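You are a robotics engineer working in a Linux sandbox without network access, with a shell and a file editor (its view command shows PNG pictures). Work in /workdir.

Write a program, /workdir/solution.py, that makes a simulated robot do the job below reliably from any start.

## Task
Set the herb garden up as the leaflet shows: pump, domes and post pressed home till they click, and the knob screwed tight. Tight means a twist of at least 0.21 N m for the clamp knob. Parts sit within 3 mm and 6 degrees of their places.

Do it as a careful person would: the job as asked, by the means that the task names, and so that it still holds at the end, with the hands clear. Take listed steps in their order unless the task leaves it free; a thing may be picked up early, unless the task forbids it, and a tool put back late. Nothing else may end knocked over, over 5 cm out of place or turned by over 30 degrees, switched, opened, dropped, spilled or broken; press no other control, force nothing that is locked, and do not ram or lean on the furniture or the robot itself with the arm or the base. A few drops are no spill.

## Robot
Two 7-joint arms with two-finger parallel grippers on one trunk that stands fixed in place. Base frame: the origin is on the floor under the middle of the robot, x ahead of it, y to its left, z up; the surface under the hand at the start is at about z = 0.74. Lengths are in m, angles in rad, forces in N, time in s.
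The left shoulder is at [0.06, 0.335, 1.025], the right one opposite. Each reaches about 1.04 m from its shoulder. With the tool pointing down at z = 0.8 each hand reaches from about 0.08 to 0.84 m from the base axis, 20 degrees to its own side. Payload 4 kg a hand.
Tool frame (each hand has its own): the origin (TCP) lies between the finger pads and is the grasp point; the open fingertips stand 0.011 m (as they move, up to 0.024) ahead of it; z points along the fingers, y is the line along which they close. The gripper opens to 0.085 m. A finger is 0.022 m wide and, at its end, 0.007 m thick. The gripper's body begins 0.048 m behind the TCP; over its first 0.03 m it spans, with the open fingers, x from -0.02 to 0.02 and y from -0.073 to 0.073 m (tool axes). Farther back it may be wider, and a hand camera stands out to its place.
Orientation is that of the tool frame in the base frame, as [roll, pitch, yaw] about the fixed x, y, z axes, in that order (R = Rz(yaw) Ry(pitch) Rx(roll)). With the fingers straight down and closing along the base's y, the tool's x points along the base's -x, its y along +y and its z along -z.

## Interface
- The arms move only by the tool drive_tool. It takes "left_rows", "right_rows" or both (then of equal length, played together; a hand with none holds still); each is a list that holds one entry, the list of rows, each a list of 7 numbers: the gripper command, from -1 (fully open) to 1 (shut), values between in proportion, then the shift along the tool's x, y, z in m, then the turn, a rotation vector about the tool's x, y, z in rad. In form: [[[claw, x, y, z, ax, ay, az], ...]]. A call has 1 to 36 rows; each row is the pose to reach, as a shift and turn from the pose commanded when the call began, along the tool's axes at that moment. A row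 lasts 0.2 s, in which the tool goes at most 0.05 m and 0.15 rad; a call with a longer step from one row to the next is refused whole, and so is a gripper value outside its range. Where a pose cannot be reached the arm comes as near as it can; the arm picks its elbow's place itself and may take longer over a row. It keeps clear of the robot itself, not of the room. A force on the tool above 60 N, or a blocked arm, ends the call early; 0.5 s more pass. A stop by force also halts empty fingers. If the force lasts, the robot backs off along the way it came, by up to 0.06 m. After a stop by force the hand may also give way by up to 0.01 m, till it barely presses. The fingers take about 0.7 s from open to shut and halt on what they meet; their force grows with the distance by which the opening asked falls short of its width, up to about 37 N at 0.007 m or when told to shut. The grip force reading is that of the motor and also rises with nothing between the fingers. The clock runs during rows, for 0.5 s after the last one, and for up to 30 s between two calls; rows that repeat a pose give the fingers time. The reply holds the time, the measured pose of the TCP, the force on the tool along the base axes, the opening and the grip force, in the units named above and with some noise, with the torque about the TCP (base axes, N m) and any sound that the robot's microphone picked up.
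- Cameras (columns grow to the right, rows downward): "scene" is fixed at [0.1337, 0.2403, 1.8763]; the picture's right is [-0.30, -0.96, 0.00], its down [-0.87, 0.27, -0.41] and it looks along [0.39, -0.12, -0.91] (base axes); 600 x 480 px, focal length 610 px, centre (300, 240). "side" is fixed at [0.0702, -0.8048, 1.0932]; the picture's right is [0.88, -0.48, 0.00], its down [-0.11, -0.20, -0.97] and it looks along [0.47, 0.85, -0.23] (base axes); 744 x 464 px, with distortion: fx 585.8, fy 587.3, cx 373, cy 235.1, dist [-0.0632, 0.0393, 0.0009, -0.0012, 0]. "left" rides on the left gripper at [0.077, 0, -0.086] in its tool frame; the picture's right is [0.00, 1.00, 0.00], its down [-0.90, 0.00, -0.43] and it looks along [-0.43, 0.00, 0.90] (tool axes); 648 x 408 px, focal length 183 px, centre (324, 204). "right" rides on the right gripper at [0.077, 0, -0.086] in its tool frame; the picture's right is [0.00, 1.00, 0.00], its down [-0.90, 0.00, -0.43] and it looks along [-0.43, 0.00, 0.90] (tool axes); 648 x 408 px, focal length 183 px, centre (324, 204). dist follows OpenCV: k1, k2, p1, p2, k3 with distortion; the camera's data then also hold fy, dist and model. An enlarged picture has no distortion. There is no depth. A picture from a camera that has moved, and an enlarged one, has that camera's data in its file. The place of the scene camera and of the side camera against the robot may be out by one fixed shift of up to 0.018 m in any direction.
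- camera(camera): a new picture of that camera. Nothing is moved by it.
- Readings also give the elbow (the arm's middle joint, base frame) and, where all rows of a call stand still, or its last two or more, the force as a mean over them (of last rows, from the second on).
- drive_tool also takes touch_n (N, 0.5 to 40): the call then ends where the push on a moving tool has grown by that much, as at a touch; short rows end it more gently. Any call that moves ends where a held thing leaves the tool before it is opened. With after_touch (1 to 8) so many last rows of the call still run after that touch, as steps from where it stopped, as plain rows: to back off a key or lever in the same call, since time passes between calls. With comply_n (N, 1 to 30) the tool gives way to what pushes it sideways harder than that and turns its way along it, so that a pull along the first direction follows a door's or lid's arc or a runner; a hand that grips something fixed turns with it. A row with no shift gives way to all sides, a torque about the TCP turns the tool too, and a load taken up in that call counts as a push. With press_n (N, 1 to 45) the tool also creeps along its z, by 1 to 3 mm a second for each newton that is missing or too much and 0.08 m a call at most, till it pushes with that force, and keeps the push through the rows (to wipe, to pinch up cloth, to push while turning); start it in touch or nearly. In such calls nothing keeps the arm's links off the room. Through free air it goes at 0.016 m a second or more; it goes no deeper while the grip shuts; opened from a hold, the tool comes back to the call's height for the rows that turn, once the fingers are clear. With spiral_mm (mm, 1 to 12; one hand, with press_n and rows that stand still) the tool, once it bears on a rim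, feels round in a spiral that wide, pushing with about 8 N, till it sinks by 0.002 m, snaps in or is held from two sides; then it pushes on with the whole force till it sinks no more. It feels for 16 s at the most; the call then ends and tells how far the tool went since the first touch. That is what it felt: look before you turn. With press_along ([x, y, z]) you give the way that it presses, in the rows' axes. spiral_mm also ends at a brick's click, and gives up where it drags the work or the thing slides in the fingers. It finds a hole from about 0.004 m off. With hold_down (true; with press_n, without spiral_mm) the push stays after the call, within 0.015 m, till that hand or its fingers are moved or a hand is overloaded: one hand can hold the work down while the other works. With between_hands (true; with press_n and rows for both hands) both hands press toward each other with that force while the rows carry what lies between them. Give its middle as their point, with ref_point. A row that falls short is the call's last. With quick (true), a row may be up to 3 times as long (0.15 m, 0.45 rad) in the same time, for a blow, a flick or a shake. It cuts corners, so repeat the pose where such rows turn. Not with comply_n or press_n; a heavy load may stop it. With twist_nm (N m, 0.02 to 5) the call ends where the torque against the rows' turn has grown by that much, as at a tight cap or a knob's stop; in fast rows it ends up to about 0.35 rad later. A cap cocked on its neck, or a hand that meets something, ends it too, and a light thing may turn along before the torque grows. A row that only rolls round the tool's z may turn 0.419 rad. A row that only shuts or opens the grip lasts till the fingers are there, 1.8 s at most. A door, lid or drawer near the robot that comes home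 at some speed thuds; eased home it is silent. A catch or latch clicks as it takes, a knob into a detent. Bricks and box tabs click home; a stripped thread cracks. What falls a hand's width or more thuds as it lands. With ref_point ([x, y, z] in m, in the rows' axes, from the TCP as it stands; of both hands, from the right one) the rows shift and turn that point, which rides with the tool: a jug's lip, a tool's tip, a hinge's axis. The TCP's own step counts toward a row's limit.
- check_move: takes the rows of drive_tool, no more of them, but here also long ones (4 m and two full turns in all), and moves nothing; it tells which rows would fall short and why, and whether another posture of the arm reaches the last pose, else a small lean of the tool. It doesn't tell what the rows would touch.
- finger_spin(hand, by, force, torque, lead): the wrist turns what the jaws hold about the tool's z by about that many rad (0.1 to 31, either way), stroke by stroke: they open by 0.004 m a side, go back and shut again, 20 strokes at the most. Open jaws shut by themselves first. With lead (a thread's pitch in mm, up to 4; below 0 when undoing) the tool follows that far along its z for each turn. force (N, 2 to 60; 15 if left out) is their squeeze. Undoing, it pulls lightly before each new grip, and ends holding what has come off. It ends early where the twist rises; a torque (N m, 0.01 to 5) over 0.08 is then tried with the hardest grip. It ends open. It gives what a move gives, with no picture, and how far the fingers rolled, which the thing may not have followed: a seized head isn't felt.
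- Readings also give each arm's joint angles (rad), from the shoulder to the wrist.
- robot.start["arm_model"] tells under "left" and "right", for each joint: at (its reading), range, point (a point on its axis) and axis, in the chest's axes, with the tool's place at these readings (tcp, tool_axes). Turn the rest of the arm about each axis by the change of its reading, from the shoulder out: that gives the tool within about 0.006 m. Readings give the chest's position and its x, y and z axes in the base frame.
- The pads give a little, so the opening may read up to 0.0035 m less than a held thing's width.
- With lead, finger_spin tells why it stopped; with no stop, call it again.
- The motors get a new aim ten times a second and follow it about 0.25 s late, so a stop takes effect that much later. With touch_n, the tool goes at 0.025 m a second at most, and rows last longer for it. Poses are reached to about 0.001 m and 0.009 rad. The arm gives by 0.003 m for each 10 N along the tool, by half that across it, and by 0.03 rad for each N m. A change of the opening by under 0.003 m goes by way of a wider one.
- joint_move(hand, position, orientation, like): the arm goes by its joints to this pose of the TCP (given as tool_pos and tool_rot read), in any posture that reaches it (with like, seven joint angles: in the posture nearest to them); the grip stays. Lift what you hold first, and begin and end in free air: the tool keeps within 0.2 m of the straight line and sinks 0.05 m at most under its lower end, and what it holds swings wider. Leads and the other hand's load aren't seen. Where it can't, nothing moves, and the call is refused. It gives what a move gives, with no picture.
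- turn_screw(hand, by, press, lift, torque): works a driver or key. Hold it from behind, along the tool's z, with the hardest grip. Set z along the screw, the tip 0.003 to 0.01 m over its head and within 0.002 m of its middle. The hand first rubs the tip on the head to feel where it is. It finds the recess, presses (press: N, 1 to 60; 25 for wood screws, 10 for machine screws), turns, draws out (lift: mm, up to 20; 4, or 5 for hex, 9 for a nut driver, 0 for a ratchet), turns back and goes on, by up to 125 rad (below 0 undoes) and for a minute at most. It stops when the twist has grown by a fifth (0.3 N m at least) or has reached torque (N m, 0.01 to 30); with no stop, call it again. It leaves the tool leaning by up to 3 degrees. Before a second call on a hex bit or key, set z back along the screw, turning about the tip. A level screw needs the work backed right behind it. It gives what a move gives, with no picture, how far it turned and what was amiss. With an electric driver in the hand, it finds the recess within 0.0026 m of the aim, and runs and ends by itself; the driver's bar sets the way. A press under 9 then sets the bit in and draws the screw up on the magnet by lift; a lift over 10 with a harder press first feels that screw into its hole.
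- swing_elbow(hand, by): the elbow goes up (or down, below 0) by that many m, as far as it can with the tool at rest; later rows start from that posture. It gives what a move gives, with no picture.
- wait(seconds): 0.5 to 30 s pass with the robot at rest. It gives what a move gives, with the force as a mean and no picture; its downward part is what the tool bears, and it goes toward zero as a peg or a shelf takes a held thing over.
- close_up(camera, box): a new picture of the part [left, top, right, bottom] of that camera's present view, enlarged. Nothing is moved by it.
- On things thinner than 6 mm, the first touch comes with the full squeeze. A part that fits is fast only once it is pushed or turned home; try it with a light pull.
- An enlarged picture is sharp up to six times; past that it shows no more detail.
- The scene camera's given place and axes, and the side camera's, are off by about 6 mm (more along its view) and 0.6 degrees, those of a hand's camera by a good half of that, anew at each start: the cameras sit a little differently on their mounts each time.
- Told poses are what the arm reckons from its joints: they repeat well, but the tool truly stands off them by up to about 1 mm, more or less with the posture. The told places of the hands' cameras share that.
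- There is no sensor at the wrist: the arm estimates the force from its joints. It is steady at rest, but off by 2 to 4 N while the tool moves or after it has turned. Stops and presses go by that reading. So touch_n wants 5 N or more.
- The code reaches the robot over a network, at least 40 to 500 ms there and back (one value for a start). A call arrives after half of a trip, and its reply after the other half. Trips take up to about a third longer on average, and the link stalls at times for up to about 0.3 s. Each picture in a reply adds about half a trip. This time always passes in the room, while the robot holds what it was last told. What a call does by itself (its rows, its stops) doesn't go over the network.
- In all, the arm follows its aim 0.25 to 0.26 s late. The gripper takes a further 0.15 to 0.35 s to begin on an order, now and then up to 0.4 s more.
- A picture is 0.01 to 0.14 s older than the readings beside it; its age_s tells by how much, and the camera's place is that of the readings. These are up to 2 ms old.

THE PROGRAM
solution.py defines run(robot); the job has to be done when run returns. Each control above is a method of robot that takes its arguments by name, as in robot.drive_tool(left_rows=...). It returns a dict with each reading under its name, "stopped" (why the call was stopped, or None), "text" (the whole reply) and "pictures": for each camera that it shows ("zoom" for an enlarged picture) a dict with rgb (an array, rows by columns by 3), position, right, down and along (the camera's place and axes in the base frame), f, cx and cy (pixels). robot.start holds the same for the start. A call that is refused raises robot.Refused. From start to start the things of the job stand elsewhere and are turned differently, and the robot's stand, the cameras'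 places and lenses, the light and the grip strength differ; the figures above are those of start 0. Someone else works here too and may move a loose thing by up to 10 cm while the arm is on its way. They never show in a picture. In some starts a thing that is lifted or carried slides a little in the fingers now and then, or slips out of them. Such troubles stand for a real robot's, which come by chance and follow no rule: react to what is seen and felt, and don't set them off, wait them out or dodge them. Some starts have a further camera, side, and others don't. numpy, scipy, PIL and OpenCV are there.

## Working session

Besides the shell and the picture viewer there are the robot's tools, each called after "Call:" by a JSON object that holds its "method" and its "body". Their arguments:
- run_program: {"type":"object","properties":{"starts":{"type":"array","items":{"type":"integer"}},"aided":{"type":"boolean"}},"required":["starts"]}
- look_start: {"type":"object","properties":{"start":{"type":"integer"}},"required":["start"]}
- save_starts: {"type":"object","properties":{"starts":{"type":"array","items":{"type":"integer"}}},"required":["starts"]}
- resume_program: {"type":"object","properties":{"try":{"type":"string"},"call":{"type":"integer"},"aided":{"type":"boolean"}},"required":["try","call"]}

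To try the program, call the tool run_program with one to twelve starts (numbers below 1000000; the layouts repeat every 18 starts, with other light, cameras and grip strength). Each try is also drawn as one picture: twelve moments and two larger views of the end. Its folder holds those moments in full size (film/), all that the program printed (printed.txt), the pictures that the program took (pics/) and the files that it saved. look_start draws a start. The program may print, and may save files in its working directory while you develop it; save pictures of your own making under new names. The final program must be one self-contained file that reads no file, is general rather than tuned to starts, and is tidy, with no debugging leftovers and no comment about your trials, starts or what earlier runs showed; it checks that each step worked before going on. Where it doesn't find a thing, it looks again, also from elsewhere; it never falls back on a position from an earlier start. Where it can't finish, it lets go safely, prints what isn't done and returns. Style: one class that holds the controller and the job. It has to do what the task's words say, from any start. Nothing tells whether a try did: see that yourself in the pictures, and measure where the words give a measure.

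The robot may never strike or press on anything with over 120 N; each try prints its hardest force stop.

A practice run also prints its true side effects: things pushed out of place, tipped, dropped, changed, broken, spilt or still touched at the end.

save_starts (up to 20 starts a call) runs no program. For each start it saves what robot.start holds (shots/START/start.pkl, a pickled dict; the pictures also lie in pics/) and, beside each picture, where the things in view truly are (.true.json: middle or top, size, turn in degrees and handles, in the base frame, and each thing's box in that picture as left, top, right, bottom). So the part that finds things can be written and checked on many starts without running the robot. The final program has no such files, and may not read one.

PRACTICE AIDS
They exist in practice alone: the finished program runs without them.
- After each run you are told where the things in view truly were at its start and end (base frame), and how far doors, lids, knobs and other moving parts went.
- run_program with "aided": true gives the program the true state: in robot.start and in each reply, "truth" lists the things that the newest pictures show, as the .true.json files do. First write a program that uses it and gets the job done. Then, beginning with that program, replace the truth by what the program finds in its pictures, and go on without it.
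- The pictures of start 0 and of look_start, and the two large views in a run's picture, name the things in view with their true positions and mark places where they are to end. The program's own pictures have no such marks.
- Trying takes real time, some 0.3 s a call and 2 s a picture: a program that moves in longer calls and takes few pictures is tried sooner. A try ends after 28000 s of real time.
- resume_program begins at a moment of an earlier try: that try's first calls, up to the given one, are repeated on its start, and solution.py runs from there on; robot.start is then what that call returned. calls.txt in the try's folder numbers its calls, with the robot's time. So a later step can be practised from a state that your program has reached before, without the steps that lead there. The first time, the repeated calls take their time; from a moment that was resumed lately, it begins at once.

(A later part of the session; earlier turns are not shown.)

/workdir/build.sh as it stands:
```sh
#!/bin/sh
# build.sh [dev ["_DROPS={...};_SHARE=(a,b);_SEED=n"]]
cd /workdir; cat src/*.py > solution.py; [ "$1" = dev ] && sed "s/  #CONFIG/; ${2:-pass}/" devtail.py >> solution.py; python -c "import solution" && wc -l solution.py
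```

```bash
cd /workdir && sed -n 420,800p src/50_robot.py
```

```text
            transfer = self.plan(part, places, HOVER, surcharges)
            if transfer:
                if self.take(transfer):
                    self.lift(transfer)
                    self.set_down(transfer.target)
                return True
        return False

    def make_room(self, part):
        """Moves the nearest loose part out of the way of the hand that is to take this one."""
        middle = middle_of(part)
        loose = [thing for thing in self.things if thing.kind.grips and thing is not part and thing is not self.tank]
        gaps = [distance_to(thing.kind.body, thing.frame, [middle])[0] for thing in loose]
        if not any(self.move_aside(loose[i], [(ELBOW_ROOM, pose(middle))]) for i in np.argsort(gaps) if gaps[i] < 0.1):
            self.lose(part)
            raise RuntimeError(f"no hand can get at the {part.kind.name}")

    def unload(self):
        """Puts the held part on the handiest free place, if need be just as it hangs from upright fingers."""
        load, kind, obstacles = self.load, self.load.part.kind, self.bodies()
        hanging = on_table(kind.body, tool_pose((0, 0, 0), 0) @ load.hold)
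        rests = [*kind.rests, hanging, raised(hanging, 0.015)]
        spare = [spare_places(load.part, rest, obstacles + self.shunned) for rest in rests]
        if kind.name == "post" and not self.shunned:
            spare = [(turned(block.frame @ IN_BLOCK, 4), 0) for block in self.named("block")] + spare
        for places, surcharges in spare:
            costs = effort(load.hand, places @ inv(load.hold), load.grip.width + WIDER_TO_LEAVE, obstacles, HOVER)
            if np.isfinite(costs.min()):
                self.set_down(places[np.argmin(costs + surcharges)])
                self.doubt(load.part)
                return
        raise RuntimeError(f"there is no place to set the {kind.name} down")

    def lower_load(self):
        """Lowers the held part just where it is until something bears it, and lets go."""
        load, tool = self.load, self.tool(self.load.hand)
        if self.feel(load.hand, raised(tool, TABLE - tool[2, 3]), 7):
            self.let_go(load.hand, load.grip.width + WIDER_TO_LEAVE)

    def set_down(self, place):
        load, hand = self.load, self.load.hand
        self.shunned.append((DOME, pose(place[:3, 3])))
        self.travel(hand, raised(place @ inv(load.hold), HOVER))
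        self.measure_load(self.look(hand, carry(self.tool(hand) @ load.hold, load.part.kind.body.corners)))
        goal = place @ inv(load.hold)
        self.shift(hand, raised(goal, 35 * MM))
        self.feel(hand, raised(goal, -6 * MM), 7, 2 * MM)
        load.part.frame = place
        self.note(load.part)
        self.let_go(hand, load.grip.width + WIDER_TO_TAKE)
        self.shunned.pop()

    # ------------------------------------------------------------ the tank

    def within_reach(self, hand, frame, points):
        """Whether upright fingers easily get to the points of a tank that stands at that pose."""
        wrists = carry(frame, points) + WRIST_TO_TCP * UP
        return norm(wrists - SHOULDERS[hand], axis=1).max() < 0.715

    def plan_pull(self, hand, points):
        """The shortest slide of the tank that brings the points within reach, and the parts in its way."""
        tank, options = self.tank, []
        others = [(thing, carry(thing.frame, thing.kind.body.points[::5]))
                  for thing in self.things if thing is not tank]
        for angle in np.radians(np.arange(90, 271, 10)):
            way = [shifted(tank.frame, length * np.array([np.cos(angle), np.sin(angle), 0]))
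                   for length in np.arange(0, 0.3, 0.01)]
            count = next((k + 2 for k, frame in enumerate(way) if self.within_reach(hand, frame, points)), 0)
            in_way = []
            for thing, outline in others if count else ():
                gaps = [distance_to(TANK, frame, outline).min() for frame in way[:count]]
                if min(gaps) < min(12 * MM, gaps[0] - 2 * MM):
                    in_way.append(thing)
            if count and all(thing.kind.grips for thing in in_way):
                cost = 0.01 * count + sum(0.05 + thing.kind.body.radius for thing in in_way)
                options.append((cost + 0.01 * abs(angle - np.pi), way[:count], in_way))
        if not options:
            raise RuntimeError("the tank can't be brought within reach")
        return min(options, key=lambda option: option[0])[1:]

    def pull_tank(self, hand, points):
        """One move toward having the tank within reach: clears a part out of its way, or slides it nearer."""
        tank = self.tank
        way, in_way = self.plan_pull(hand, points)
        if in_way:
            self.move_aside(in_way[0], [(TANK, frame) for frame in way[::-2]])
            return
        transfer = self.plan(tank, way[-1:])
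        if not transfer:
            raise RuntimeError("no hand can get at the tank")
        if self.take(transfer):
            hand = transfer.hand
            self.feel(hand, shifted(self.tool(hand), (way[-1] - way[0])[:3, 3]), 30)
            tank.frame = shifted(tank.frame, (self.tool(hand) @ transfer.hold - tank.frame)[:3, 3] * (1, 1, 0))
            self.let_go(hand, transfer.opening)
            self.check_things(self.look(hand), tank)

    # ------------------------------------------------------------ seating parts

    def viewpoint(self, step, seat):
        """A tool pose above and beside the seat from which the camera sees it, and the tank, past the held part."""
        load, tank = self.load, self.tank.frame
        rim = carry(tank @ step.host.seat, step.host.kind.body.points)
        rim = rim[distance_to(step.kind.body, tank @ seat, rim) < 8 * MM]
        brim = carry(tank, TANK.points[TANK.points[:, 2] > 79.5 * MM][::5])
        above = raised(tank @ seat @ inv(load.hold), step.lift)
        offsets = np.vstack([ring(radius, 0, count=12) for radius in (20, 45, 75, 105)])
        tools = np.array([shifted(above, offset) for offset in offsets])
        gaps = clearances(hand_balls(load.grip.width, load), tools, self.bodies()).min(axis=1)
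        costs = 0.1 * strain(load.hand, tools) + 0.1 * excess(gaps, 12 * MM, 5 * MM) + 4 * norm(offsets, axis=1)
        for k, tool in enumerate(tools):
            covers = [(step.kind.body, tool @ load.hold), (gripper(load.grip.width), tool)] + self.bodies()
            lens = self.lens_at(load.hand, tool)
            for points, enough in ((rim, 1), (brim, 0.45)):
                shown = in_picture(lens, project(lens, points), 20) & in_sight(points, covers, lens.eye)
                costs[k] -= min(shown.mean(), enough)
        return (tools[costs.argmin()] if np.isfinite(costs.min()) else above), rim

    def measure_seat(self, view, step, rim, needed):
        """The tank's pose as the step's seat has it, whose bearer has some play; None without the needed score."""
        tank, host, views, play = self.tank, step.host, [view], 2 * MM
        if step.kind.body.radius > LONG:        # a view that takes in all of such a part shows its seat small
            views, play = [view, self.look(self.load.hand, rim, margin=30)], 4 * MM
        views = covered(views, [(step.kind.body, view.tool @ self.load.hold)] + self.bodies(tank))
        tank.frame, score = follow(views, tank.kind, tank.frame, 8 * MM)
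        if score < needed:
            return None
        rest = [(other.kind.body, tank.frame @ other.seat) for other in self.built if other is not host]
        spread = (play, play, 0, 0, 0, 0.01 if host.kind.name == "deck" else 0)
        frame, score = fit(covered(views[-1:], rest), host.kind.body, tank.frame @ host.seat, spread)
        return frame @ inv(host.seat) if score > STILL_THERE else tank.frame

    def find_tank_again(self):
        """Looks for the tank from the scene camera, with the part still in the hand."""
        tank, view = self.tank, make_view(self.scene_picture(), self.mounts["scene"])
        self.forget(tank)
        self.find([view], tank.kind, area_round(tank.frame[:3, 3], 0.2), FOUND)
        if not self.named("tank"):
            self.note(tank)

    def push_home(self, step, goal):
        """Lowers the held part, feels round if it catches on a rim, and presses it; True once it is home."""
        def clicked():
            return self.latched > latched

        def caught():
            return not clicked() and (self.tool(hand) - goal)[2, 3] > step.home

        hand, latched = self.load.hand, self.latched
        if not self.feel(hand, raised(goal, step.entry), 8, 3 * MM):
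            self.feel(hand, raised(goal, -6 * MM), 7, 1.5 * MM)
        if step.kind.clicks and step.kind.body.radius < LONG and caught():      # the click ends the spiral
            down = -self.aim(hand)[2, :3]
            self.drive(hand, [self.aim(hand)] * 2, press_n=9, spiral_mm=4, press_along=down.tolist())
        for k in range(12):
            if caught():
                beside = shifted(goal, 0.8 * MM * k ** 0.5 * np.array([np.cos(2.4 * k), np.sin(2.4 * k), 0]))
                lifted = raised(self.tool(hand), 3 * MM)
                above = raised(beside, (lifted - goal)[2, 3])
                self.drive(hand, [lifted, lifted, above])
                self.feel(hand, raised(beside, -6 * MM), 10 if step.kind.clicks else 8, 1.5 * MM)
        for force in (14, 22, 30):
            deeper = raised(self.tool(hand), -(6 + 0.4 * force) * MM)
            if not step.kind.clicks or clicked() or caught() or not self.feel(hand, deeper, force, 2 * MM):
                break
        if clicked():       # a light push stays on, lest the opening fingers tug the part out of its catch
            self.drive(hand, [raised(self.tool(hand), -1.5 * MM)] * 2)
        return clicked() if step.kind.clicks else abs((self.tool(hand) - goal)[2, 3]) < step.home

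    def seat_load(self, step):
        """Brings the held part to its seat, with fresh measurements for each try, and leaves it there."""
        load, hand = self.load, self.load.hand
        seat = turned_like(step.seat, step.kind.symmetry, inv(self.tank.frame) @ load.target)
        needed = SURE
        for _ in range(4):
            planned, (tool, rim) = self.tank.frame, self.viewpoint(step, seat)
            self.travel(hand, tool)
            view = self.look(hand, np.vstack([rim, carry(tool @ load.hold, step.kind.body.corners)]), margin=30)
            self.measure_load(view)
            tank = self.measure_seat(view, step, rim, needed)
            if tank is None:
                self.find_tank_again()
                needed = STILL_THERE
            if tank is None or norm((tank - planned)[:3, 3]) > 15 * MM:
                continue
            goal = tank @ seat @ inv(load.hold)
            self.shift(hand, raised(goal, step.lift))
            if self.push_home(step, goal):
                drift = (self.tool(hand) - goal)[:3, 3] * (1, 1, 0)
                self.let_go(hand, load.grip.width + WIDER_TO_LEAVE, max(step.lift, 0.04))
                return shifted(tank @ seat @ step.sag, drift / 2)
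            self.shift(hand, raised(goal, step.lift))
        raise RuntimeError(f"the {step.kind.name} does not go onto its seat")

    def check_seated(self, hand, step, place):
        """Makes sure by sight that a part which gives no click has stayed where it was left."""
        view = self.look(hand, carry(place, step.kind.body.corners), margin=25)
        spread = (2.5 * MM, 2.5 * MM, 6 * MM, 0.08, 0.08, 0.03)
        frame, score = fit(covered([view], self.bodies()), step.kind.body, place, spread)
        too_high = step.kind.body.radius > LONG and carry(frame - place, step.kind.body.corners)[:, 2].max() > 8 * MM
        if step.doubts < 2 and (score < FOUND or too_high):
            step.doubts += 1
            self.astray[step.kind.name] = place[:3, 3]
            raise RuntimeError(f"the {step.kind.name} does not sit as it should")

    def sprung(self):
        """The built parts with a catch, the latest first, if one of them was heard to spring out of it."""
        steps = [step for step in self.built[::-1] if step.kind.clicks]
        return steps if self.latched < len(steps) else []

    def press_again(self, step):
        """Presses on top of a built part with shut fingers, until it clicks."""
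        step.doubts += 1
        above = carry(self.tank.frame @ step.seat, 2 * step.kind.body.middle + 0.025 * UP)
        hand, latched = self.nearer_hand(above), self.latched
        tools = np.array([tool_pose(above, heading, tilt) @ pose(-fingertip(0) * UP)
                          for heading, tilt in product(np.radians(np.arange(0, 360, 15)), np.radians([0, 12, 25]))])
        costs = effort(hand, tools, 0, self.bodies(), HOVER) + 30 * tools[:, 2, 2]
        if np.isinf(costs.min()):
            raise RuntimeError(f"the {step.kind.name} can't be pressed again")
        tool, self.openings[hand] = tools[costs.argmin()], 0
        self.travel(hand, raised(tool, HOVER))
        self.feel(hand, tool, 12)
        for force in (15, 24):
            if self.latched == latched:
                self.feel(hand, raised(tool, -0.04), force, 2 * MM)
        self.shift(hand, raised(tool, HOVER))

    def note_built(self, step):
        self.to_do = [other for other in self.to_do if other is not step]
        self.built.append(step)
        self.patience, self.astray, self.misses, self.failed = PATIENCE, {}, [], []
        closed = any(other.kind.name == "deck" for other in self.built)
        body = joined([(other.kind.body, other.seat @ other.sag) for other in self.built])
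        grips = KINDS["tank"].grips[:1 if closed else None]
        self.tank.kind = self.kinds["tank"] = kind_of("tank", body, grips=grips)

    def next_steps(self):
        """The leaflet's next step, for each seat that it has left."""
        return [step for step in self.to_do if step.kind is self.to_do[0].kind]

    def advance(self):
        """One move toward the leaflet's next step: on the tank, on the part's way, or the step itself."""
        self.survey()
        name, tank = self.to_do[0].kind.name, self.tank
        if name in UPRIGHT_WORK:
            carried, points = UPRIGHT_WORK[name]
            hand = "left" if self.named(carried)[0].frame[1, 3] > 0 else "right"
            if not self.within_reach(hand, tank.frame, points):
                self.pull_tank(hand, points)
                return
        for step, part in product(self.next_steps(), self.named(name)):
            if not step.kind.clicks and sits_at(part, tank.frame @ step.seat @ step.sag):
                self.forget(part)
                self.note_built(step)
                return
        step = min(self.next_steps(), key=lambda step: (tank.frame @ step.seat)[1, 3])
        part = min(self.named(name), key=lambda thing: (stands(thing.frame), thing.frame[1, 3]))
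        seats, transfer = turned(tank.frame @ step.seat, part.kind.symmetry), None
        if stands(part.frame) or name == "post":
            transfer = self.plan(part, seats, step.lift)
        if not transfer:
            if not self.move_aside(part):
                self.make_room(part)
        elif self.take(transfer):
            self.lift(transfer)
            place = self.seat_load(step)
            if not step.kind.clicks:
                self.check_seated(transfer.hand, step, place)
            self.note_built(step)

    def spin(self, hand, tool, angle, torque):
        """Turns the knob on by that angle at the most; True once the twist has reached the torque."""
        for roll in (self.reading[f"{hand}_joint angles"][6] / 2, 0):      # the wrist unwinds the way it came
            self.feel(hand, tool @ pose(turn=(0, 0, roll)), 12)
        self.reading = self.call("finger_spin", hand=hand, by=angle, force=20, torque=torque, lead=1.0)
        return "torque" in (self.reading["stopped"] or "")

    def tighten(self):
        """Spins the knob down its stud until the twist is well above what the leaflet asks."""
        step = self.built[-1]
        knob, grip = self.tank.frame @ step.seat, step.kind.grips[0]
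        hand = self.nearer_hand(knob[:3, 3])
        x, y, _ = knob[:3, 3] - SHOULDERS[hand]
        grasp = inv(knob) @ tool_pose(knob[:3, 3] + fingertip(grip.width) * UP, np.arctan2(y, x))
        self.openings[hand] = grip.width + WIDER_TO_TAKE
        self.travel(hand, raised(knob @ grasp, 0.035))
        view = self.look(hand, carry(knob, KNOB.corners), margin=30)
        knob, score = settle([view], step.kind, knob, 6 * MM)
        if score < STILL_THERE:
            raise RuntimeError("the knob is not on its stud")
        self.tight = any(self.spin(hand, knob @ grasp, 25, TWIST) for _ in range(7))
        if self.tight:
            self.spin(hand, knob @ grasp, 0.8, LAST_NIP)
        self.let_go(hand, self.openings[hand], 0.03)
        if not self.tight:
            raise RuntimeError("the knob does not get tight")

    def measure_hood(self):
        """The hood's pose, and the turn about the post that would set it square to the tank."""
        tank, (*rest, step, knob) = self.tank, self.built
        hand = self.nearer_hand(tank.frame[:3, 3])
        x, y, _ = tank.frame[:3, 3] - SHOULDERS[hand]
        bearing = upright(SHOULDERS[hand] * (1, 1, 0), np.arctan2(y, x))
        self.travel(hand, bearing @ tool_pose((min(np.hypot(x, y) - 0.06, 0.55), 0.06 * SIDES[hand], 1.1), SIDES[hand]))
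        view = self.look(hand, carry(tank.frame, tank.kind.body.corners))
        pivot, spread = tank.frame @ knob.seat, (5 * MM, 5 * MM, 0, 0, 0, 0.1)
        hood, hood_score = fit([view], HOOD, tank.frame @ step.seat, spread, pivot)
        covers = [(HOOD, hood)] + [(other.kind.body, tank.frame @ other.seat) for other in rest[1:]]
        frame, score = fit(covered([view], covers), TANK, tank.frame, spread, pivot)
        if min(score, hood_score) < STILL_THERE:
            self.find_tank_again()
            raise RuntimeError("the hood is not where it was left")
        tank.frame = frame
        return hood, yaw_of(inv(hood) @ frame)

    def square_hood(self):
        """Turns the hood back if the knob has taken it along; the knob then has to be tightened again."""
        frame, angle = self.measure_hood()
        self.square = abs(angle) < ASKEW
        if self.square:
            return
        across_bar = [grip for grip in KINDS["hood"].grips if grip.axis == Y]
        hood = Record(kind=changed(KINDS["hood"], grips=across_bar), frame=frame)
        transfer = self.plan(hood, [frame])
        if not transfer:
            raise RuntimeError("no hand can get at the hood")
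        if self.take(transfer):
            hand, pivot, self.tight = transfer.hand, self.tank.frame @ self.built[-1].seat, False
            turn = upright((0, 0, 0), angle + np.sign(angle) * ARM_GIVE)
            self.feel(hand, pivot @ turn @ inv(pivot) @ self.aim(hand), 12)
            self.let_go(hand, transfer.opening)

    # ------------------------------------------------------------ the job

    def next_move(self):
        sprung = [step for step in self.sprung() if step.doubts < 2]
        if self.stuck:
            self.straighten(min(self.stuck))
        elif self.load:
            self.unload()
        elif self.first_place is None:
            self.calibrate()
        elif sprung:
            self.press_again(sprung[0])
        elif self.to_do:
            self.advance()
        elif not self.tight:
            self.tighten()
        else:
            self.square_hood()

    @staticmethod
    def attempt(move, *arguments):
        """Makes a move; whatever goes wrong in it, the job goes on or is wound up safely."""
        try:
            move(*arguments)
        except Exception as setback:
            print("Setback:", setback)

    def run(self):
        while (not self.square or self.sprung()) and self.patience > 0:
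            self.patience -= 1
            self.attempt(self.next_move)
        for move in (self.unload, self.unload, self.lower_load):
            if self.load:
                self.attempt(move)
        self.attempt(self.park)
        left = [step.kind.name for step in self.to_do]
        left += ["pressing a sprung catch home"] * bool(self.sprung())
        left += ["tightening the knob"] * (not self.tight) + ["setting the hood square"] * (not self.square)
        print("Not done: " + ", ".join(left) if left else "Done: all parts are home and the knob is tight.")


def run(robot):
    Gardener(robot).run()
```

```bash
cd /workdir && cat src/40_search.py src/45_plan.py
```

```text
# ---------------------------------------------------------------- finding parts

def colour_match(tones, colour):
    """From 0 to 1: how well tones go with a colour, under any likely light; glare goes half with green and blue."""
    def ramp(values, none, full):
        return np.clip((values - none) / (full - none), 0, 1)

    brightness, reddish, yellowish = np.moveaxis(tones, -1, 0)
    grey = ramp(np.abs(reddish) + np.abs(yellowish), 0.75, 0.5)
    glare = 0.5 * grey * ramp(brightness, -0.3, -0.1)
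    if colour == "green":
        return glare + (1 - glare) * ramp(reddish, 0.0, -0.2) * ramp(yellowish, 0.0, 0.1)
    if colour == "blue":
        return glare + (1 - glare) * ramp(yellowish, 0.0, -0.15) * ramp(reddish + yellowish, 0.0, -0.15)
    if colour == "dark":
        return (ramp(brightness, -0.25, -0.45) * ramp(reddish + yellowish, 1.25, 0.95)
                * ramp(np.minimum(reddish, yellowish), -0.35, -0.2))
    if colour == "pale":
        return grey * ramp(brightness, -0.9, -0.6)
    return np.ones_like(brightness)


def colour_share(views, kind, frame):
    """How much of a part at that pose has its colour, and how much of it is in sight at all."""
    points, matches = carry(frame, kind.body.inside), []
    for view in views:
        pixels = project(view, points)
        seen = in_picture(view, pixels) & in_sight(points, view.covers, view.eye)
        matches += list(colour_match(sample(view.tones, pixels[None])[0, seen], kind.colour))
    return sum(matches) / max(len(matches), 1), len(matches) / len(points) / len(views)


def free_depths(view):
    """For each pixel, how far the view reaches before one of its covers ends it."""
    height, width = view.rgb.shape[:2]
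    pixels = np.stack(np.meshgrid(np.arange(1.5, width, 4), np.arange(1.5, height, 4)), axis=-1)
    rays = np.dstack([(pixels - view.centre) / view.f, np.ones(pixels.shape[:2])])
    depths = 2 * first_hits(view.covers, view.eye, carry(view.frame, 2 * rays.reshape(-1, 3)))
    depths = cv2.erode(np.float32(depths.reshape(pixels.shape[:2])), np.ones((3, 3)), borderValue=-1)
    return cv2.resize(depths + 0.015, (width, height), interpolation=cv2.INTER_NEAREST)


def edge_pixels(view, body, frame):
    return np.rint(project(view, carry(frame, visible_edges(view, body, frame)[0]))).astype(int)


def explained_edges(view):
    """1 along the edges of the view's covers, which speak for no other part, else 0."""
    explained = np.zeros(view.rgb.shape[:2], np.float32)
    for body, frame in view.covers:
        for pixel in edge_pixels(view, body, frame):
            cv2.circle(explained, pixel.tolist(), 3, 1, -1)
    return explained


def edge_fields(view, reach):
    """For eight directions: how clear an unexplained edge across it lies within reach of each pixel."""
    right, down = (cv2.Sobel(view.tones, cv2.CV_32F, k, 1 - k, scale=0.4) for k in (1, 0))
    xx, yy, xy = (np.sum(a * b, axis=-1) for a, b in ((right, right), (down, down), (right, down)))
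    marks = (xx + yy) / (xx + yy + 4 * FAINT_EDGE ** 2 + 6 * np.median(xx + yy))
    marks *= 1 - cv2.dilate(view.explained, np.ones((3, 3)))
    angles = np.arctan2(2 * xy, xx - yy)
    disc = cv2.getStructuringElement(cv2.MORPH_ELLIPSE, (2 * int(0.7 * reach) + 1,) * 2)
    fields = [cv2.dilate(marks * np.maximum(np.cos(angles - k * np.pi / 4), 0) ** 2, disc) for k in range(8)]
    fields = np.array([cv2.GaussianBlur(field, (0, 0), 0.4 * reach) for field in fields])
    return fields - 0.5 * fields.mean(axis=0)


def chart_of(view, kind, spots, step):
    """A view made ready for trying a kind of part at many spots: its covers give way to a map of depths."""
    distance = norm(spots.mean(axis=0) + TABLE * UP - view.eye)
    return changed(view, covers=[], depths=free_depths(view), cell=0.2 * distance,
                   tint=colour_match(view.tones, kind.colour),
                   fields=edge_fields(view, max(0.6 * step * view.f / distance, 1.5)))


def chart_points(chart, spots, points):
    """For each spot and each point shifted by it: its pixel's flat index, whether it shows, and its ray's slopes."""
    height, width = chart.depths.shape
    first, second = (np.float32(part @ chart.frame[:3, :3]).T for part in (spots - chart.eye, points))
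    x, y, z = first[:, :, None] + second[:, None, :]
    z = np.maximum(z, np.float32(MM))
    slopes = x / z, y / z
    columns, rows = (np.clip(slope * np.float32(chart.f) + np.float32(centre + 0.5), 0, size - 1).astype(np.int32)
                     for slope, centre, size in zip(slopes, chart.centre, (width, height)))
    pixels = rows * width + columns
    return pixels, z < chart.depths.take(pixels), slopes


def coloured_spots(charts, points, spots, needed):
    """The spots by which the points can be shifted so that enough of them show, with the right colour."""
    matched = seen = np.zeros(len(spots))
    for chart in charts:
        pixels, shown, _ = chart_points(chart, spots, points)
        matched, seen = matched + (chart.tint.take(pixels) * shown).mean(axis=1), seen + shown.mean(axis=1)
    return spots[(seen >= needed * len(charts)) & (matched > (needed + 0.2) * seen)]


def outline_scores(charts, body, frame, spots):
    """How well the body's outline meets edges when it is shifted to each of the spots."""
    met, seen = np.zeros((2, len(spots)))
    for chart in charts:
        cells = np.floor(spots[:, :2] / chart.cell) @ (1, 1000)
        for members in (cells == k for k in np.unique(cells)):
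            points, tangents = visible_edges(chart, body, shifted(frame, spots[members].mean(axis=0)), most=120)
            if len(points) >= 10:
                pixels, shown, slopes = chart_points(chart, spots[members], carry(frame, points))
                x, y, z = np.float32(tangents @ frame[:3, :3].T @ chart.frame[:3, :3]).T
                angles = np.arctan2(x - z * slopes[0], z * slopes[1] - y)
                directions = np.rint(angles * np.float32(8 / np.pi)).astype(np.int32) & 7
                met[members] += np.mean(chart.fields.take(directions * chart.depths.size + pixels) * shown, axis=1)
                seen[members] += shown.mean(axis=1)
    return met / np.maximum(seen, 0.7 * len(charts))


def grid_step(kind):
    return max(5 * MM, kind.body.radius / 14)


def turned_copies(kind, rest):
    """The resting pose at enough headings to meet any of them within a step of the grid."""
    if kind.name == "leaflet":      # it faces the robot
        return [upright((0, 0, 0), yaw) @ rest for yaw in np.radians(np.arange(-120, -59, 5))]
    symmetry = kind.symmetry if abs(rest[2, 2]) > 0.99 else 1
    radius = norm(carry(rest, kind.body.corners)[:, :2], axis=1).max()
    count = 1 if symmetry == ROUND else int(2 * np.pi / symmetry * radius / (1.5 * grid_step(kind))) + 1
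    return [upright((0, 0, 0), 2 * np.pi * k / (count * symmetry)) @ rest for k in range(count)]


def area_round(middle, reach):
    return np.clip(np.add.outer(middle[:2], (-reach, reach)), WORK_AREA[:, :1], WORK_AREA[:, 1:])


def spaced_best(places, scores, count, gap):
    """The indices of the highest scores, leaving out places beside a better one."""
    scores, best = np.array(scores), []
    while len(best) < count and scores.max(initial=0) > 0.05:
        best.append(scores.argmax())
        scores[norm(places - places[best[-1]], axis=1) < gap] = 0
    return best


def clashes(body, frame, others):
    """Whether the body would reach well into one of the others."""
    inside = carry(frame, body.inside)
    return any(np.mean(distance_to(*other, inside) < -2 * MM) > 0.15 for other in others)


def candidates(views, kind, area, count, fallen):
    """Rough poses, well apart and the likeliest first, of such a part within the area.

    It stands on the table; if it may have fallen, it rests in any way on whatever is beneath it.
    """
    step = grid_step(kind)
    spots, bearers = grid(area, step), [(body, frame) for body, frame in views[0].covers if body is not LEAFLET]
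    spots[:, 2] = 0.13 * (1 - first_hits(bearers, spots + (TABLE + 0.13) * UP, spots + TABLE * UP))
    bridged = np.c_[spots[:, :2], [spots[near, 2].max() for near in
                                   KDTree(spots[:, :2]).query_ball_point(spots[:, :2], 0.4 * kind.body.radius)]]
    spots = np.unique(np.vstack([spots * (1, 1, 0), spots, bridged]), axis=0) if fallen else spots[spots[:, 2] < MM]
    middles = spots + carry(kind.rests[0], kind.body.middle)
    spots = spots[np.all([in_picture(view, project(view, middles)) for view in views], axis=0)]
    if not len(spots):
        return []
    charts, frames, scores = [chart_of(view, kind, spots, step) for view in views], [], []
    for rest in [rest for rest in kind.rests if fallen or stands(rest)] + (kind.leans if len(views) > 1 else []):
        for frame in turned_copies(kind, rest):
            inside = carry(frame, kind.body.inside)
            left = coloured_spots(charts, inside, coloured_spots(charts, inside[:4], spots, 0.2), 0.35)
            outlines = outline_scores(charts, kind.body, frame, left)
            for i in spaced_best(left, outlines, count, 2 * step):
                frames.append(shifted(frame, left[i]))
                scores.append(outlines[i])
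    places = np.array([[*carry(frame, kind.body.middle), *3 * step * frame[:3, 2]] for frame in frames])
    frames = [frames[i] for i in spaced_best(places, scores, 4 * count, 3 * step)]
    return [frame for frame in frames if not clashes(kind.body, frame, views[0].covers)][:count]


def settle(views, kind, frame, reach, expected=False, loose=False):
    """Fits a part by sliding and turning it a little where it rests, or in any way if it is loose.

    Gives its pose and a score up to 1. A part that is expected there may be half hidden, or pale with glare.
    """
    turn = min(reach / kind.body.radius, 0.35)
    spin = 0 if kind.symmetry == ROUND and (loose or abs(frame[2, 2]) > 0.99) else turn
    pivot, spread = upright(carry(frame, kind.body.middle)), (reach, reach, 0, 0, 0, spin)
    if loose:
        spin = min(spin * kind.body.radius / norm(kind.body.half[:2]), 0.6)
        pivot, spread = frame @ pose(kind.body.middle), (reach, reach, reach, turn, turn, spin)
    tolerance = max(0.5 * MM, *(1.2 * norm(frame[:3, 3] - view.eye) / view.f for view in views))
    frame, score = fit(views, kind.body, frame, spread, pivot, tolerance)
    share, seen = colour_share(views, kind, frame)
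    if expected:
        return frame, score * np.clip(share / 0.7, 0.6 * (score > SURE), 1)
    return frame, score * min(share / 0.7, 1) * min(seen / 0.5, 1)


def search(views, kind, area, count=1, fallen=False, seats=()):
    """The likeliest poses of such parts, on one of the seats or else clear of the covers, with their scores."""
    def rated(frame, score):
        marks = [view.explained[y, x] for view in views for x, y in edge_pixels(view, kind.body, frame)]
        return frame, score - max(sum(marks) / max(len(marks), 1) - 0.08, 0)

    views = [changed(view, explained=explained_edges(view)) for view in views]
    hits, reach = [], 1.5 * grid_step(kind)
    for frame in candidates(views, kind, area, 2 * count + (10 if fallen else 4), fallen):
        hits.append(rated(*settle(views, kind, frame, reach)))
        if fallen and len(views) > 1:
            frame, score = settle(views, kind, frame, reach + 4 * MM, loose=True)
            sunk = max(TABLE - 3 * MM - lowest(kind.body, frame), 0)
            hits.append(rated(frame, score - 0.06 - 20 * sunk))     # a freer fit has to be clearly the better one
    found, taken = [], list(views[0].covers)
    for frame, score in best_first(hits):
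        if not clashes(kind.body, frame, taken):
            found.append((frame, score))
            taken.append((kind.body, frame))
    for seat in seats:      # there its edges run close to those of the seat
        frame, score = settle(views, kind, seat, reach, expected=True, loose=True)
        found.append(rated(frame, score + 0.13))
    return best_first(found)[:count]


def follow(views, kind, frame, reach):
    """Fits a thing where it is expected. A long one that was moved still fits there in part, so it is sought nearby."""
    frame, score = settle(views, kind, frame, reach, expected=True)
    lengths = kind.body.half * (1 - np.abs(frame[2, :3]))
    if lengths.max() < LONG or score > BEYOND_DOUBT:
        return frame, score
    hits = [settle(views[:1], kind, frame @ pose(slide * np.eye(3)[lengths.argmax()]), 16 * MM, expected=True)
            for slide in np.array([-85, -55, -25, 25, 55, 85]) * MM]
    hits = best_first(hits)[:1] + search(views[:1], kind, area_round(carry(frame, kind.body.middle), 0.12))
    elsewhere, rival = best_first([settle(views, kind, turned_like(guess, 2, frame), reach, expected=True)
                                   for guess, _ in hits])[0]
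    return (elsewhere, rival) if rival > max(score + 0.04, SURE) else (frame, score)


def best_first(hits):
    return sorted(hits, key=lambda hit: -hit[1])


# ---------------------------------------------------------------- planning

def home(hand):
    return tool_pose((0.42, 0.38 * SIDES[hand], 1.14), 0)


def parking(hand):
    return tool_pose((0.2, 0.6 * SIDES[hand], 1.1), 1.1 * SIDES[hand])


def excess(values, easy, limit):
    """A cost that is 0 up to the easy value, 1 at the limit and infinite beyond it."""
    share = np.maximum((values - easy) / (limit - easy), 0)
    return np.where(share > 1, np.inf, share ** 2)


def strain(hand, tools):
    """How hard each tool pose is for the arm with its elbow up; infinite where it is out of reach."""
    tools = np.reshape(tools, (-1, 4, 4))
    wrist = tools[:, :3, 3] - WRIST_TO_TCP * tools[:, :3, 2]
    arm, to_other_arm = wrist - SHOULDERS[hand], norm(wrist[:, :2] - SHOULDERS[hand][:2] * (1, -1), axis=1)
    length, azimuth = norm(arm, axis=1), np.arctan2(arm[:, 1], arm[:, 0])
    droop = np.arccos(np.clip((FOREARM ** 2 + length ** 2 - UPPER_ARM ** 2) / (2 * FOREARM * length), -1, 1))
    slope = np.arcsin(arm[:, 2] / length) - droop
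    forearm = Rotation.from_euler("yz", np.c_[-slope, azimuth]).as_matrix()      # its x runs along the forearm
    axes = forearm.transpose(0, 2, 1) @ tools[:, :3, :3]
    bend = np.arccos(np.clip(axes[:, X, Z], -1, 1))
    twist, roll = np.abs([np.arctan2(axes[:, Y, Z], -axes[:, Z, Z]), np.arctan2(axes[:, X, Y], axes[:, X, X])])
    return (2 * excess(length, 0.67, 0.727) + excess(length, 0.34, 0.27)
            + excess(twist, 1.4, 2.2) + excess(bend, 1.7, 1.95) + excess(bend, 0.5, 0.2) + excess(roll, 0.8, 2.4)
            + excess(to_other_arm, 0.4, 0.28) + excess(wrist[:, 0], 0.2, 0.12))


def hand_balls(opening, load=None):
    """The hand, and the part that it holds, as balls (x, y, z, radius) in the tool's axes."""
    points = [gripper(opening).corners, gripper(opening).points]
    if load:
        outline = load.part.kind.body.points
        points.append(carry(load.hold, outline[::len(outline) // 150 + 1]))
    return np.vstack([np.pad(np.vstack(points), ((0, 0), (0, 1))), HAND_BALLS])


def clearances(balls, tools, obstacles):
    """For each tool pose, the balls' clearance from the table and then from each obstacle."""
    tools = np.reshape(tools, (-1, 4, 4))
    centres = balls[:, :3] @ tools[:, :3, :3].transpose(0, 2, 1) + tools[:, None, :3, 3]
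    radii = np.broadcast_to(balls[:, 3], centres.shape[:2])
    result = [np.minimum((centres[..., 2] - radii).min(axis=1) - TABLE, AMPLE)]
    for body, frame in obstacles:
        near = np.abs(carry(inv(frame), centres) - body.middle) - body.half < (radii + AMPLE)[..., None]
        near = near.all(axis=-1)
        gaps = np.full(near.shape, AMPLE)
        if near.any():
            gaps[near] = distance_to(body, frame, centres[near]) - radii[near]
        result.append(gaps.min(axis=1, initial=AMPLE))
    return np.array(result).T


def effort(hand, tools, opening, obstacles, lift):
    """The cost of working at each tool pose and of coming down to it from the height of lift."""
    costs = (strain(hand, tools) + strain(hand, raised(tools, lift))) / 2
    able, balls = np.isfinite(costs), hand_balls(opening)
    gaps = np.min([clearances(balls, raised(tools[able], height), obstacles)
                   for height in np.linspace(0, lift + AMPLE, 4)], axis=0)
    costs[able] += np.where(gaps[:, 0] < MM, np.inf, 2 * excess(gaps[:, 1:], 12 * MM, 0.5 * MM).sum(axis=1))
    return costs


def closing_ways(frame, grip):
    """The lines along which the fingers may close for that grip, each with the pose that the part then takes.

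    A lying part can be taken aslant: it rolls into line with the pads.
    """
    if abs(frame[2, 2]) > 0.9:
        ways = [(frame, copy[:3, grip.axis or X]) for copy in turned(frame, ROUND if grip.axis is None else 2)]
    else:
        level = np.cross(UP, frame[:3, 2]) / norm(frame[:2, 2]) @ frame[:3, :3]
        axis = level if grip.axis is None else np.eye(3)[grip.axis]
        rolled = [frame @ pose(turn=(0, 0, roll)) for roll in np.radians([0, -12, 12, -24, 24])]
        ways = [(copy, sign * copy[:3, :3] @ axis) for copy, sign in product(rolled, (1, -1))]
    return [(copy, line) for copy, line in ways if abs(line[2]) < 0.6]


def grasps(part, grip):
    """The ways to take a part by that grip, each with a cost that grows as the pads' hold gets slighter."""
    floor = lowest(part.kind.body, part.frame) + 1.5 * MM
    tips = np.vstack([gripper(grip.width + extra).corners for extra in (0, WIDER_TO_LEAVE)])
    balls = hand_balls(grip.width + WIDER_TO_LEAVE)
    palm, fallen, found = balls[balls[:, 2] < -0.04], not stands(part.frame), []
    for (frame, (x, y, z)), tilt in product(closing_ways(part.frame, grip), TILTS):
        tool = tool_pose(carry(frame, grip.point), np.arctan2(x, -y), tilt, -np.arcsin(z))
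        sine, _, cosine = tool[:3, :3].T @ frame[:3, 2] * (1, 1, -1)
        lean = np.arccos(np.clip(cosine, -1, 1))
        aside, depth = 0, 10 * MM
        if cosine > 0.3:
            aside = np.clip(11 * MM - (grip.below - 4 * MM * cosine) / (abs(sine) + 1e-6), 0, 6 * MM)
            depth = np.clip((grip.below - (11 * MM - aside) * abs(sine)) / cosine, 2 * MM, 14 * MM)
        tool = tool @ pose((aside * np.sign(sine), 0, depth - fingertip(grip.width)))
        too_low = max(floor - carry(tool, tips)[:, 2].min(), 0)
        tool = over(tool, too_low)
        if lean <= grip.lean and clearances(palm, tool, [(part.kind.body, frame)])[0, 1] > 2 * MM:
            end_on = norm((inv(frame) @ tool @ HAND_CAMERA)[:2, 3]) < 15 * MM      # the camera can't see its foot
            cost = (grip.cost + 25 * z ** 2 + 100 * too_low + (lean ** 2 + 1.5 * fallen) * 24 * MM / grip.below
                    + 40 * end_on * grip.point[2] ** 2)
            found.append(Record(part=part, grip=grip, grasp=inv(part.frame) @ tool, hold=inv(tool) @ frame, cost=cost))
    return found


def passable(transfer, obstacles, lift):
    """Whether the hand finds a free way to the part, and another from there to the target."""
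    hand, part = transfer.hand, transfer.part
    start, goal = over(part.frame @ transfer.grasp, HOVER), raised(transfer.target @ inv(transfer.hold), lift)
    everything = [(part.kind.body, part.frame), *obstacles]
    return (route(hand, home(hand), start, hand_balls(transfer.opening), everything, 0.04)
            and route(hand, start, goal, hand_balls(transfer.grip.width, transfer), obstacles, 0.04))


def best_transfer(part, targets, obstacles, lift, surcharges, failed):
    """The cheapest hand, grasp and target with which to bring a part to one of the target poses.

    A grasp costs more for each of the failed tool poses that it resembles.
    """
    options, best = [], None
    for grip in part.kind.grips:
        ways = grasps(part, grip)
        tools = np.reshape([part.frame @ way.grasp for way in ways], (-1, 4, 4))
        repeats = sum(norm((tools - tool) * (1, 1, 1, 20), axis=(1, 2)) < 0.8 for tool in failed)
        openings = grip.width + np.array([WIDER_TO_TAKE, WIDER_TO_LEAVE])
        for hand in SIDES:
            costs = [effort(hand, tools, opening, obstacles, HOVER) + 2 * repeats for opening in openings]
            options += [changed(way, hand=hand, opening=openings[pair.argmin()], cost=way.cost + pair.min())
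                        for way, pair in zip(ways, np.transpose(costs) + (0, 2)) if np.isfinite(pair.min())]
    for option in sorted(options, key=lambda option: option.cost):
        if best and option.cost + np.min(surcharges) >= best.cost:
            break
        tools, opening = targets @ inv(option.hold), option.grip.width + WIDER_TO_LEAVE
        costs = option.cost + surcharges + effort(option.hand, tools, opening, obstacles, lift)
        transfer = changed(option, target=targets[costs.argmin()], cost=costs.min())
        if transfer.cost < (best.cost if best else np.inf) and passable(transfer, obstacles, lift):
            best = transfer
    return best


def spare_places(part, rest, obstacles):
    """Poses in which a part can rest on the table with room all round, each with a surcharge.

    They are best within reach of both arms and near the part; if it is to lie, with its top away from the robot.
    """
    spots = grid(SPARE_AREA, 0.03)
    places = np.vstack([turned(pose(spot), 12) @ rest for spot in spots])
    outline = part.kind.body.points
    balls = np.pad(outline[::len(outline) // 80 + 1], ((0, 0), (0, 1)), constant_values=0.015)
    room = clearances(balls, places, obstacles)[:, 1:].min(axis=1, initial=AMPLE)
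    reach = np.max([norm((spots - shoulder)[:, :2], axis=1) for shoulder in SHOULDERS.values()], axis=0)
    crowding = sum(np.maximum(0.13 - distance_to(*other, spots + TABLE * UP), 0) for other in obstacles)
    way = norm((spots - part.frame[:3, 3])[:, :2], axis=1)
    surcharges = (np.repeat(20 * np.maximum(reach - 0.6, 0) + 8 * crowding + way, 12)
                  + 2 * excess(room, AMPLE, 0) + 3 * (norm(rest[:2, 2]) - places[:, 0, 2]))
    ranks = np.arange(1, 30) ** 2 // 4      # for each heading, many of the best spots and a few of the others
    best = (12 * np.argsort(surcharges.reshape(-1, 12), axis=0)[ranks] + np.arange(12)).ravel()
    best = best[np.isfinite(surcharges[best])]
    if not len(best):
        raise RuntimeError(f"there is no room to set the {part.kind.name} down")
    return places[best], surcharges[best]


def route(hand, start, goal, balls, obstacles, step):
    """Tool poses from start to goal, round the shoulder and over the obstacles; None if there is no way."""
    shoulder = SHOULDERS[hand] * (1, 1, 0)

    def encode(tool):
        x, y, z = tool[:3, 3] - shoulder
        azimuth, heading = np.arctan2(y, x), heading_of(tool)
        lean = turn_of(tool @ inv(tool_pose((0, 0, 0), heading)))
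        return np.array([np.hypot(x, y), azimuth, z, wrap(heading - azimuth), *lean])

    def decode(state):
        radius, azimuth, z, heading = state[:4]
        position = shoulder + (radius * np.cos(azimuth), radius * np.sin(azimuth), z)
        return pose(position, state[4:]) @ tool_pose((0, 0, 0), azimuth + heading)

    def aloft(state, height, lean):
        state = np.r_[state[:2], max(height, state[2]), state[3], lean * state[4:]]
        while state[0] > 0.45 and np.isinf(strain(hand, decode(state))[0]):
            state[0] -= 0.01
        return state

    def leg(first, second):
        turn = abs(second[1] + second[3] - first[1] - first[3]) + norm(second[4:] - first[4:])
        length = norm((second - first)[:3] * (1, max(first[0], second[0]), 1))
        count = int(max(length / step, turn / 0.13) + 0.999)
        return [decode(first + (second - first) * k / count) for k in range(1, count + 1)]

    first, last = encode(start), encode(goal)
    at_start, at_goal = clearances(balls, [start, goal], obstacles)
    wanted, (low, high) = 0.8 * np.minimum(at_start, at_goal), sorted([first[2], last[2]])
    best, least_lack = None, 10 * MM
    for height, lean in product([*np.arange(high, 1.3, 0.03), *np.arange(high - 0.04, low, -0.04)], (1, 0)):
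        states = [first, aloft(first, height, lean), aloft(last, height, lean), last]
        tools = [tool for pair in zip(states, states[1:]) for tool in leg(*pair)] + [goal]
        gaps = clearances(balls, tools, obstacles).min(axis=0)
        lack, touches = np.max(wanted - gaps), np.any(gaps < np.minimum(at_start, 0) - 2 * MM)
        if lack < least_lack and not touches and np.isfinite(strain(hand, tools[2:])).all():
            best, least_lack = tools, lack
            if lack <= MM:
                break
    return best
```

```bash
cd /workdir && ./build.sh dev && cat tools/sum.py && cat tools/lg.sh
```

```text
1912 solution.py
import sys,re,glob
V=int(sys.argv[2]) if len(sys.argv)>2 else 14
for r in sorted(glob.glob(f'/workdir/runs/{sys.argv[1]}'+('' if 'start' in sys.argv[1] else '*')),key=lambda r:int(r.split('start')[1])):
    print('==',r.split('/')[-1],end=' '); out=[]; t0=p0=None; last=''; n=0; sp=0; inj=0; plan=''
    for l in open(r+'/log.txt'):
        l=l.strip()
        if l.startswith('#'):
            last=l; n+=' 7 [' in l or ' 10 [' in l; sp+='SPIRAL' in l
            if 'limit' in l or 'reach' in l or 'blocked' in l: out.append('\n  '+re.sub(r' (q|F) \[[^]]*\]','',l)[:200]+'\n')
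        m=re.match(r'#(\d+) t([\d.]+).*?(\[.*?\])',last)
        if l.startswith('PLAN') and 'NONE' not in l: plan=re.match(r'PLAN (\w+) .*? l(\d+).*tilt (\S+) to \[\S+ \S+ (\d+).*l(\d+)',l)
        if l.startswith('TAKE'):
            t0=float(m[2]); p0=eval(m[3]); n=sp=0
            if 'False' in l: out.append('?')
            elif plan[1]=='tank': out.append('pull')
            elif int(plan[2])>8 or int(plan[4])<745: out.append('(%s l%s>%s t%s)'%(plan[1],plan[2],plan[5],plan[3]))
        if l.startswith('PUSH'): w=l.split(); out.append(w[1][:2].upper()+('' if w[2]=='True' else '-FAIL#'+m[1])+(f'*{n}' if n>1 else '')+'@'*sp); n=sp=0
        if l.startswith('PLAN') and 'NONE' in l: out.append('none:'+l.split()[1])
        if 'heard: pop' in l or 'crack' in l: out.append('POP!' if 'pop' in l else 'CRACK!')
        if l.startswith('AGAIN'): out.append(l)
        if l.startswith('HOOD'): out.append('yaw'+l[5:])
        if l.startswith('INJECT'): inj=1
        if l.startswith('Setback'):
            x=' dt %.1f d %s'%(float(m[2])-t0,[round((a-b)*1000) for a,b in zip(eval(m[3]),p0)]) if 'slipped' in l and not inj else ''
            out.append(f'\n  #{m[1]} '+l[9:].replace('slipped out of the fingers','DROP' if inj else 'SLIP').replace('the ','').replace('fingers did not get hold of','miss')[:90]+x); inj=0
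        if l.startswith('TRUTH'):
            for a in re.findall(r"\('(\w+)', \[(.*?)\], (\d+), ([\d.]+)\)",l):
                if int(a[2])>4: out.append('<%s %s l%s>'%(a[0],a[1].replace('0.','').replace(',',''),a[2]))
        if l.startswith('search') and ' x3 ' in l:
            a=re.match(r'search (.*) x3 pic (\d+) (?:(\S+)\[.*?l(\d+).*?\](?: ERR\((\S+) (\S+) (\S+))?)?',l)
            out.append('{%s@%s %s'%(a[1][:3],a[2],a[3])+(' l%s e%.0f}'%(a[4],sum(float(x or 0)**2 for x in a.groups()[4:])**.5) if a[3] else '}'))
        if l.startswith(('END','Trace')): out.append(l[:150].replace("'",''))
    L=' '.join(out).split('\n'); print('\n'.join(x[:420] for x in (L if len(L)<=V else L[:V-1]+['  ...']+L[-1:])))
#!/bin/sh
# lg.sh run from to
awk -v a=$2 -v b=$3 '{if (match($0,/^      #[0-9]+/)) n=substr($0,8,RLENGTH-7)+0} n>=a && n<=b' /workdir/runs/$1/log.txt | sed -e 's/ q \[[^]]*\]//; s/^ *//; s/, /,/g; s/stopped in row/stop/; s/ ([a-z]* hand)//; s/ drive//' | cut -c1-${4:-170}
```

Call:
{"method": "run_program", "body": {"starts": [62,59], "aided": true}}

```text
start 62: the program ran to its end; ended at 880 s after 317 calls; force stops 0; side effects: none; picture: runs/036_start62/film.png
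truly, at the start (base frame, m): herb garden tank middle [0.643, 0.183, 0.78], turned -89.0 degrees; planting deck middle [0.408, 0.422, 0.746], turned -83.0 degrees; net basket middle [0.512, -0.298, 0.765], turned 104.0 degrees; basil seed plug middle [0.593, -0.319, 0.769], turned 54.0 degrees; net basket middle [0.705, -0.06, 0.765], turned 91.0 degrees; basil seed plug middle [0.745, 0.048, 0.769], turned 85.0 degrees; net basket middle [0.53, 0.116, 0.765], turned -9.0 degrees; basil seed plug middle [0.56, -0.193, 0.769], turned -96.0 degrees; grow light hood middle [0.629, 0.494, 0.75], turned -88.0 degrees; water pump middle [0.625, 0.345, 0.755], turned -19.0 degrees; grow dome middle [0.63, -0.244, 0.76], turned -91.0 degrees; grow dome middle [0.556, -0.043, 0.76], turned 106.0 degrees; grow dome middle [0.716, -0.181, 0.76], turned 128.0 degrees; lamp post middle [0.735, 0.36, 0.847], turned -90.0 degrees; clamp knob middle [0.537, 0.257, 0.75], turned -132.0 degrees
truly, at the end (base frame, m): herb garden tank middle [0.634, 0.226, 0.78], turned -89.0 degrees; planting deck middle [0.617, 0.225, 0.814], turned -89.0 degrees; net basket middle [0.618, 0.151, 0.809], turned 90.0 degrees; basil seed plug middle [0.618, 0.152, 0.817], turned 55.0 degrees; net basket middle [0.617, 0.226, 0.809], turned 122.0 degrees; basil seed plug middle [0.617, 0.3, 0.817], turned 86.0 degrees; net basket middle [0.616, 0.3, 0.809], turned -38.0 degrees; basil seed plug middle [0.617, 0.226, 0.817], turned -95.0 degrees; grow light hood middle [0.646, 0.226, 0.965], turned -90.0 degrees; water pump middle [0.615, 0.263, 0.763], turned -89.0 degrees; grow dome middle [0.618, 0.151, 0.843], turned -30.0 degrees; grow dome middle [0.616, 0.3, 0.843], turned 122.0 degrees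; grow dome middle [0.617, 0.226, 0.843], turned -171.0 degrees; lamp post middle [0.682, 0.227, 0.887], turned -88.0 degrees; clamp knob middle [0.682, 0.227, 0.985], turned -126.0 degrees

start 59: the program ran to its end; ended at 1135 s after 384 calls; force stops 0; side effects: none; picture: runs/036_start59/film.png
truly, at the start (base frame, m): herb garden tank middle [0.739, 0.143, 0.78], turned -89.0 degrees; planting deck middle [0.45, 0.421, 0.746], turned 147.0 degrees; net basket middle [0.824, -0.057, 0.765], turned 83.0 degrees; basil seed plug middle [0.46, 0.221, 0.769], turned -60.0 degrees; net basket middle [0.595, -0.051, 0.765], turned -124.0 degrees; basil seed plug middle [0.51, 0.044, 0.769], turned 149.0 degrees; net basket middle [0.422, -0.17, 0.765], turned 163.0 degrees; basil seed plug middle [0.723, -0.184, 0.769], turned 152.0 degrees; grow light hood middle [0.759, 0.483, 0.75], turned -112.0 degrees; water pump middle [0.622, 0.143, 0.755], turned -115.0 degrees; grow dome middle [0.64, -0.245, 0.76], turned -137.0 degrees; grow dome middle [0.766, -0.292, 0.76], turned -38.0 degrees; grow dome middle [0.874, -0.201, 0.76], turned 67.0 degrees; lamp post middle [0.864, 0.276, 0.847], turned -82.0 degrees; clamp knob middle [0.655, -0.122, 0.75], turned 8.0 degrees
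truly, at the end (base frame, m): herb garden tank middle [0.612, 0.143, 0.78], turned -89.0 degrees; planting deck middle [0.595, 0.142, 0.814], turned 91.0 degrees; net basket middle [0.594, 0.142, 0.809], turned 99.0 degrees; basil seed plug middle [0.595, 0.216, 0.817], turned -45.0 degrees; net basket middle [0.594, 0.216, 0.809], turned -139.0 degrees; basil seed plug middle [0.594, 0.141, 0.817], turned 95.0 degrees; net basket middle [0.595, 0.067, 0.809], turned -152.0 degrees; basil seed plug middle [0.595, 0.067, 0.817], turned -158.0 degrees; grow light hood middle [0.624, 0.143, 0.965], turned -90.0 degrees; water pump middle [0.593, 0.18, 0.763], turned -90.0 degrees; grow dome middle [0.594, 0.142, 0.843], turned -122.0 degrees; grow dome middle [0.595, 0.067, 0.843], turned -52.0 degrees; grow dome middle [0.594, 0.216, 0.843], turned 98.0 degrees; lamp post middle [0.66, 0.143, 0.887], turned -89.0 degrees; clamp knob middle [0.66, 0.143, 0.985], turned 16.0 degrees
```

```bash
cd /workdir && python tools/sum.py 036
```

```text
== 036_start59 PU@ 
  #58 deck SLIP dt 4.0 d [0, 0, 76] {dec@70 0.83 l0 e1} DE BA BA BA PL 
  #174 plug SLIP dt 2.0 d [0, 0, 71] <plug 46 061 757 l90> {plu@186 0.83 l90 e1} (plug l90>0 t37>-53) PL PL DO DO DO pull PO*2 HO KN yaw-0.5 END left [] tight True cpu 157
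== 036_start62 PU DE BA BA BA PL PL PL DO DO DO pull PO HO KN yaw-0.9 END left [] tight True cpu 78
```

```bash
cd /workdir && rm -rf src_ctx8 && cp -r src src_ctx8 && ./build.sh dev "_POPS={'pump':1,'dome':2,'post':1}"
```

```text
1912 solution.py
```

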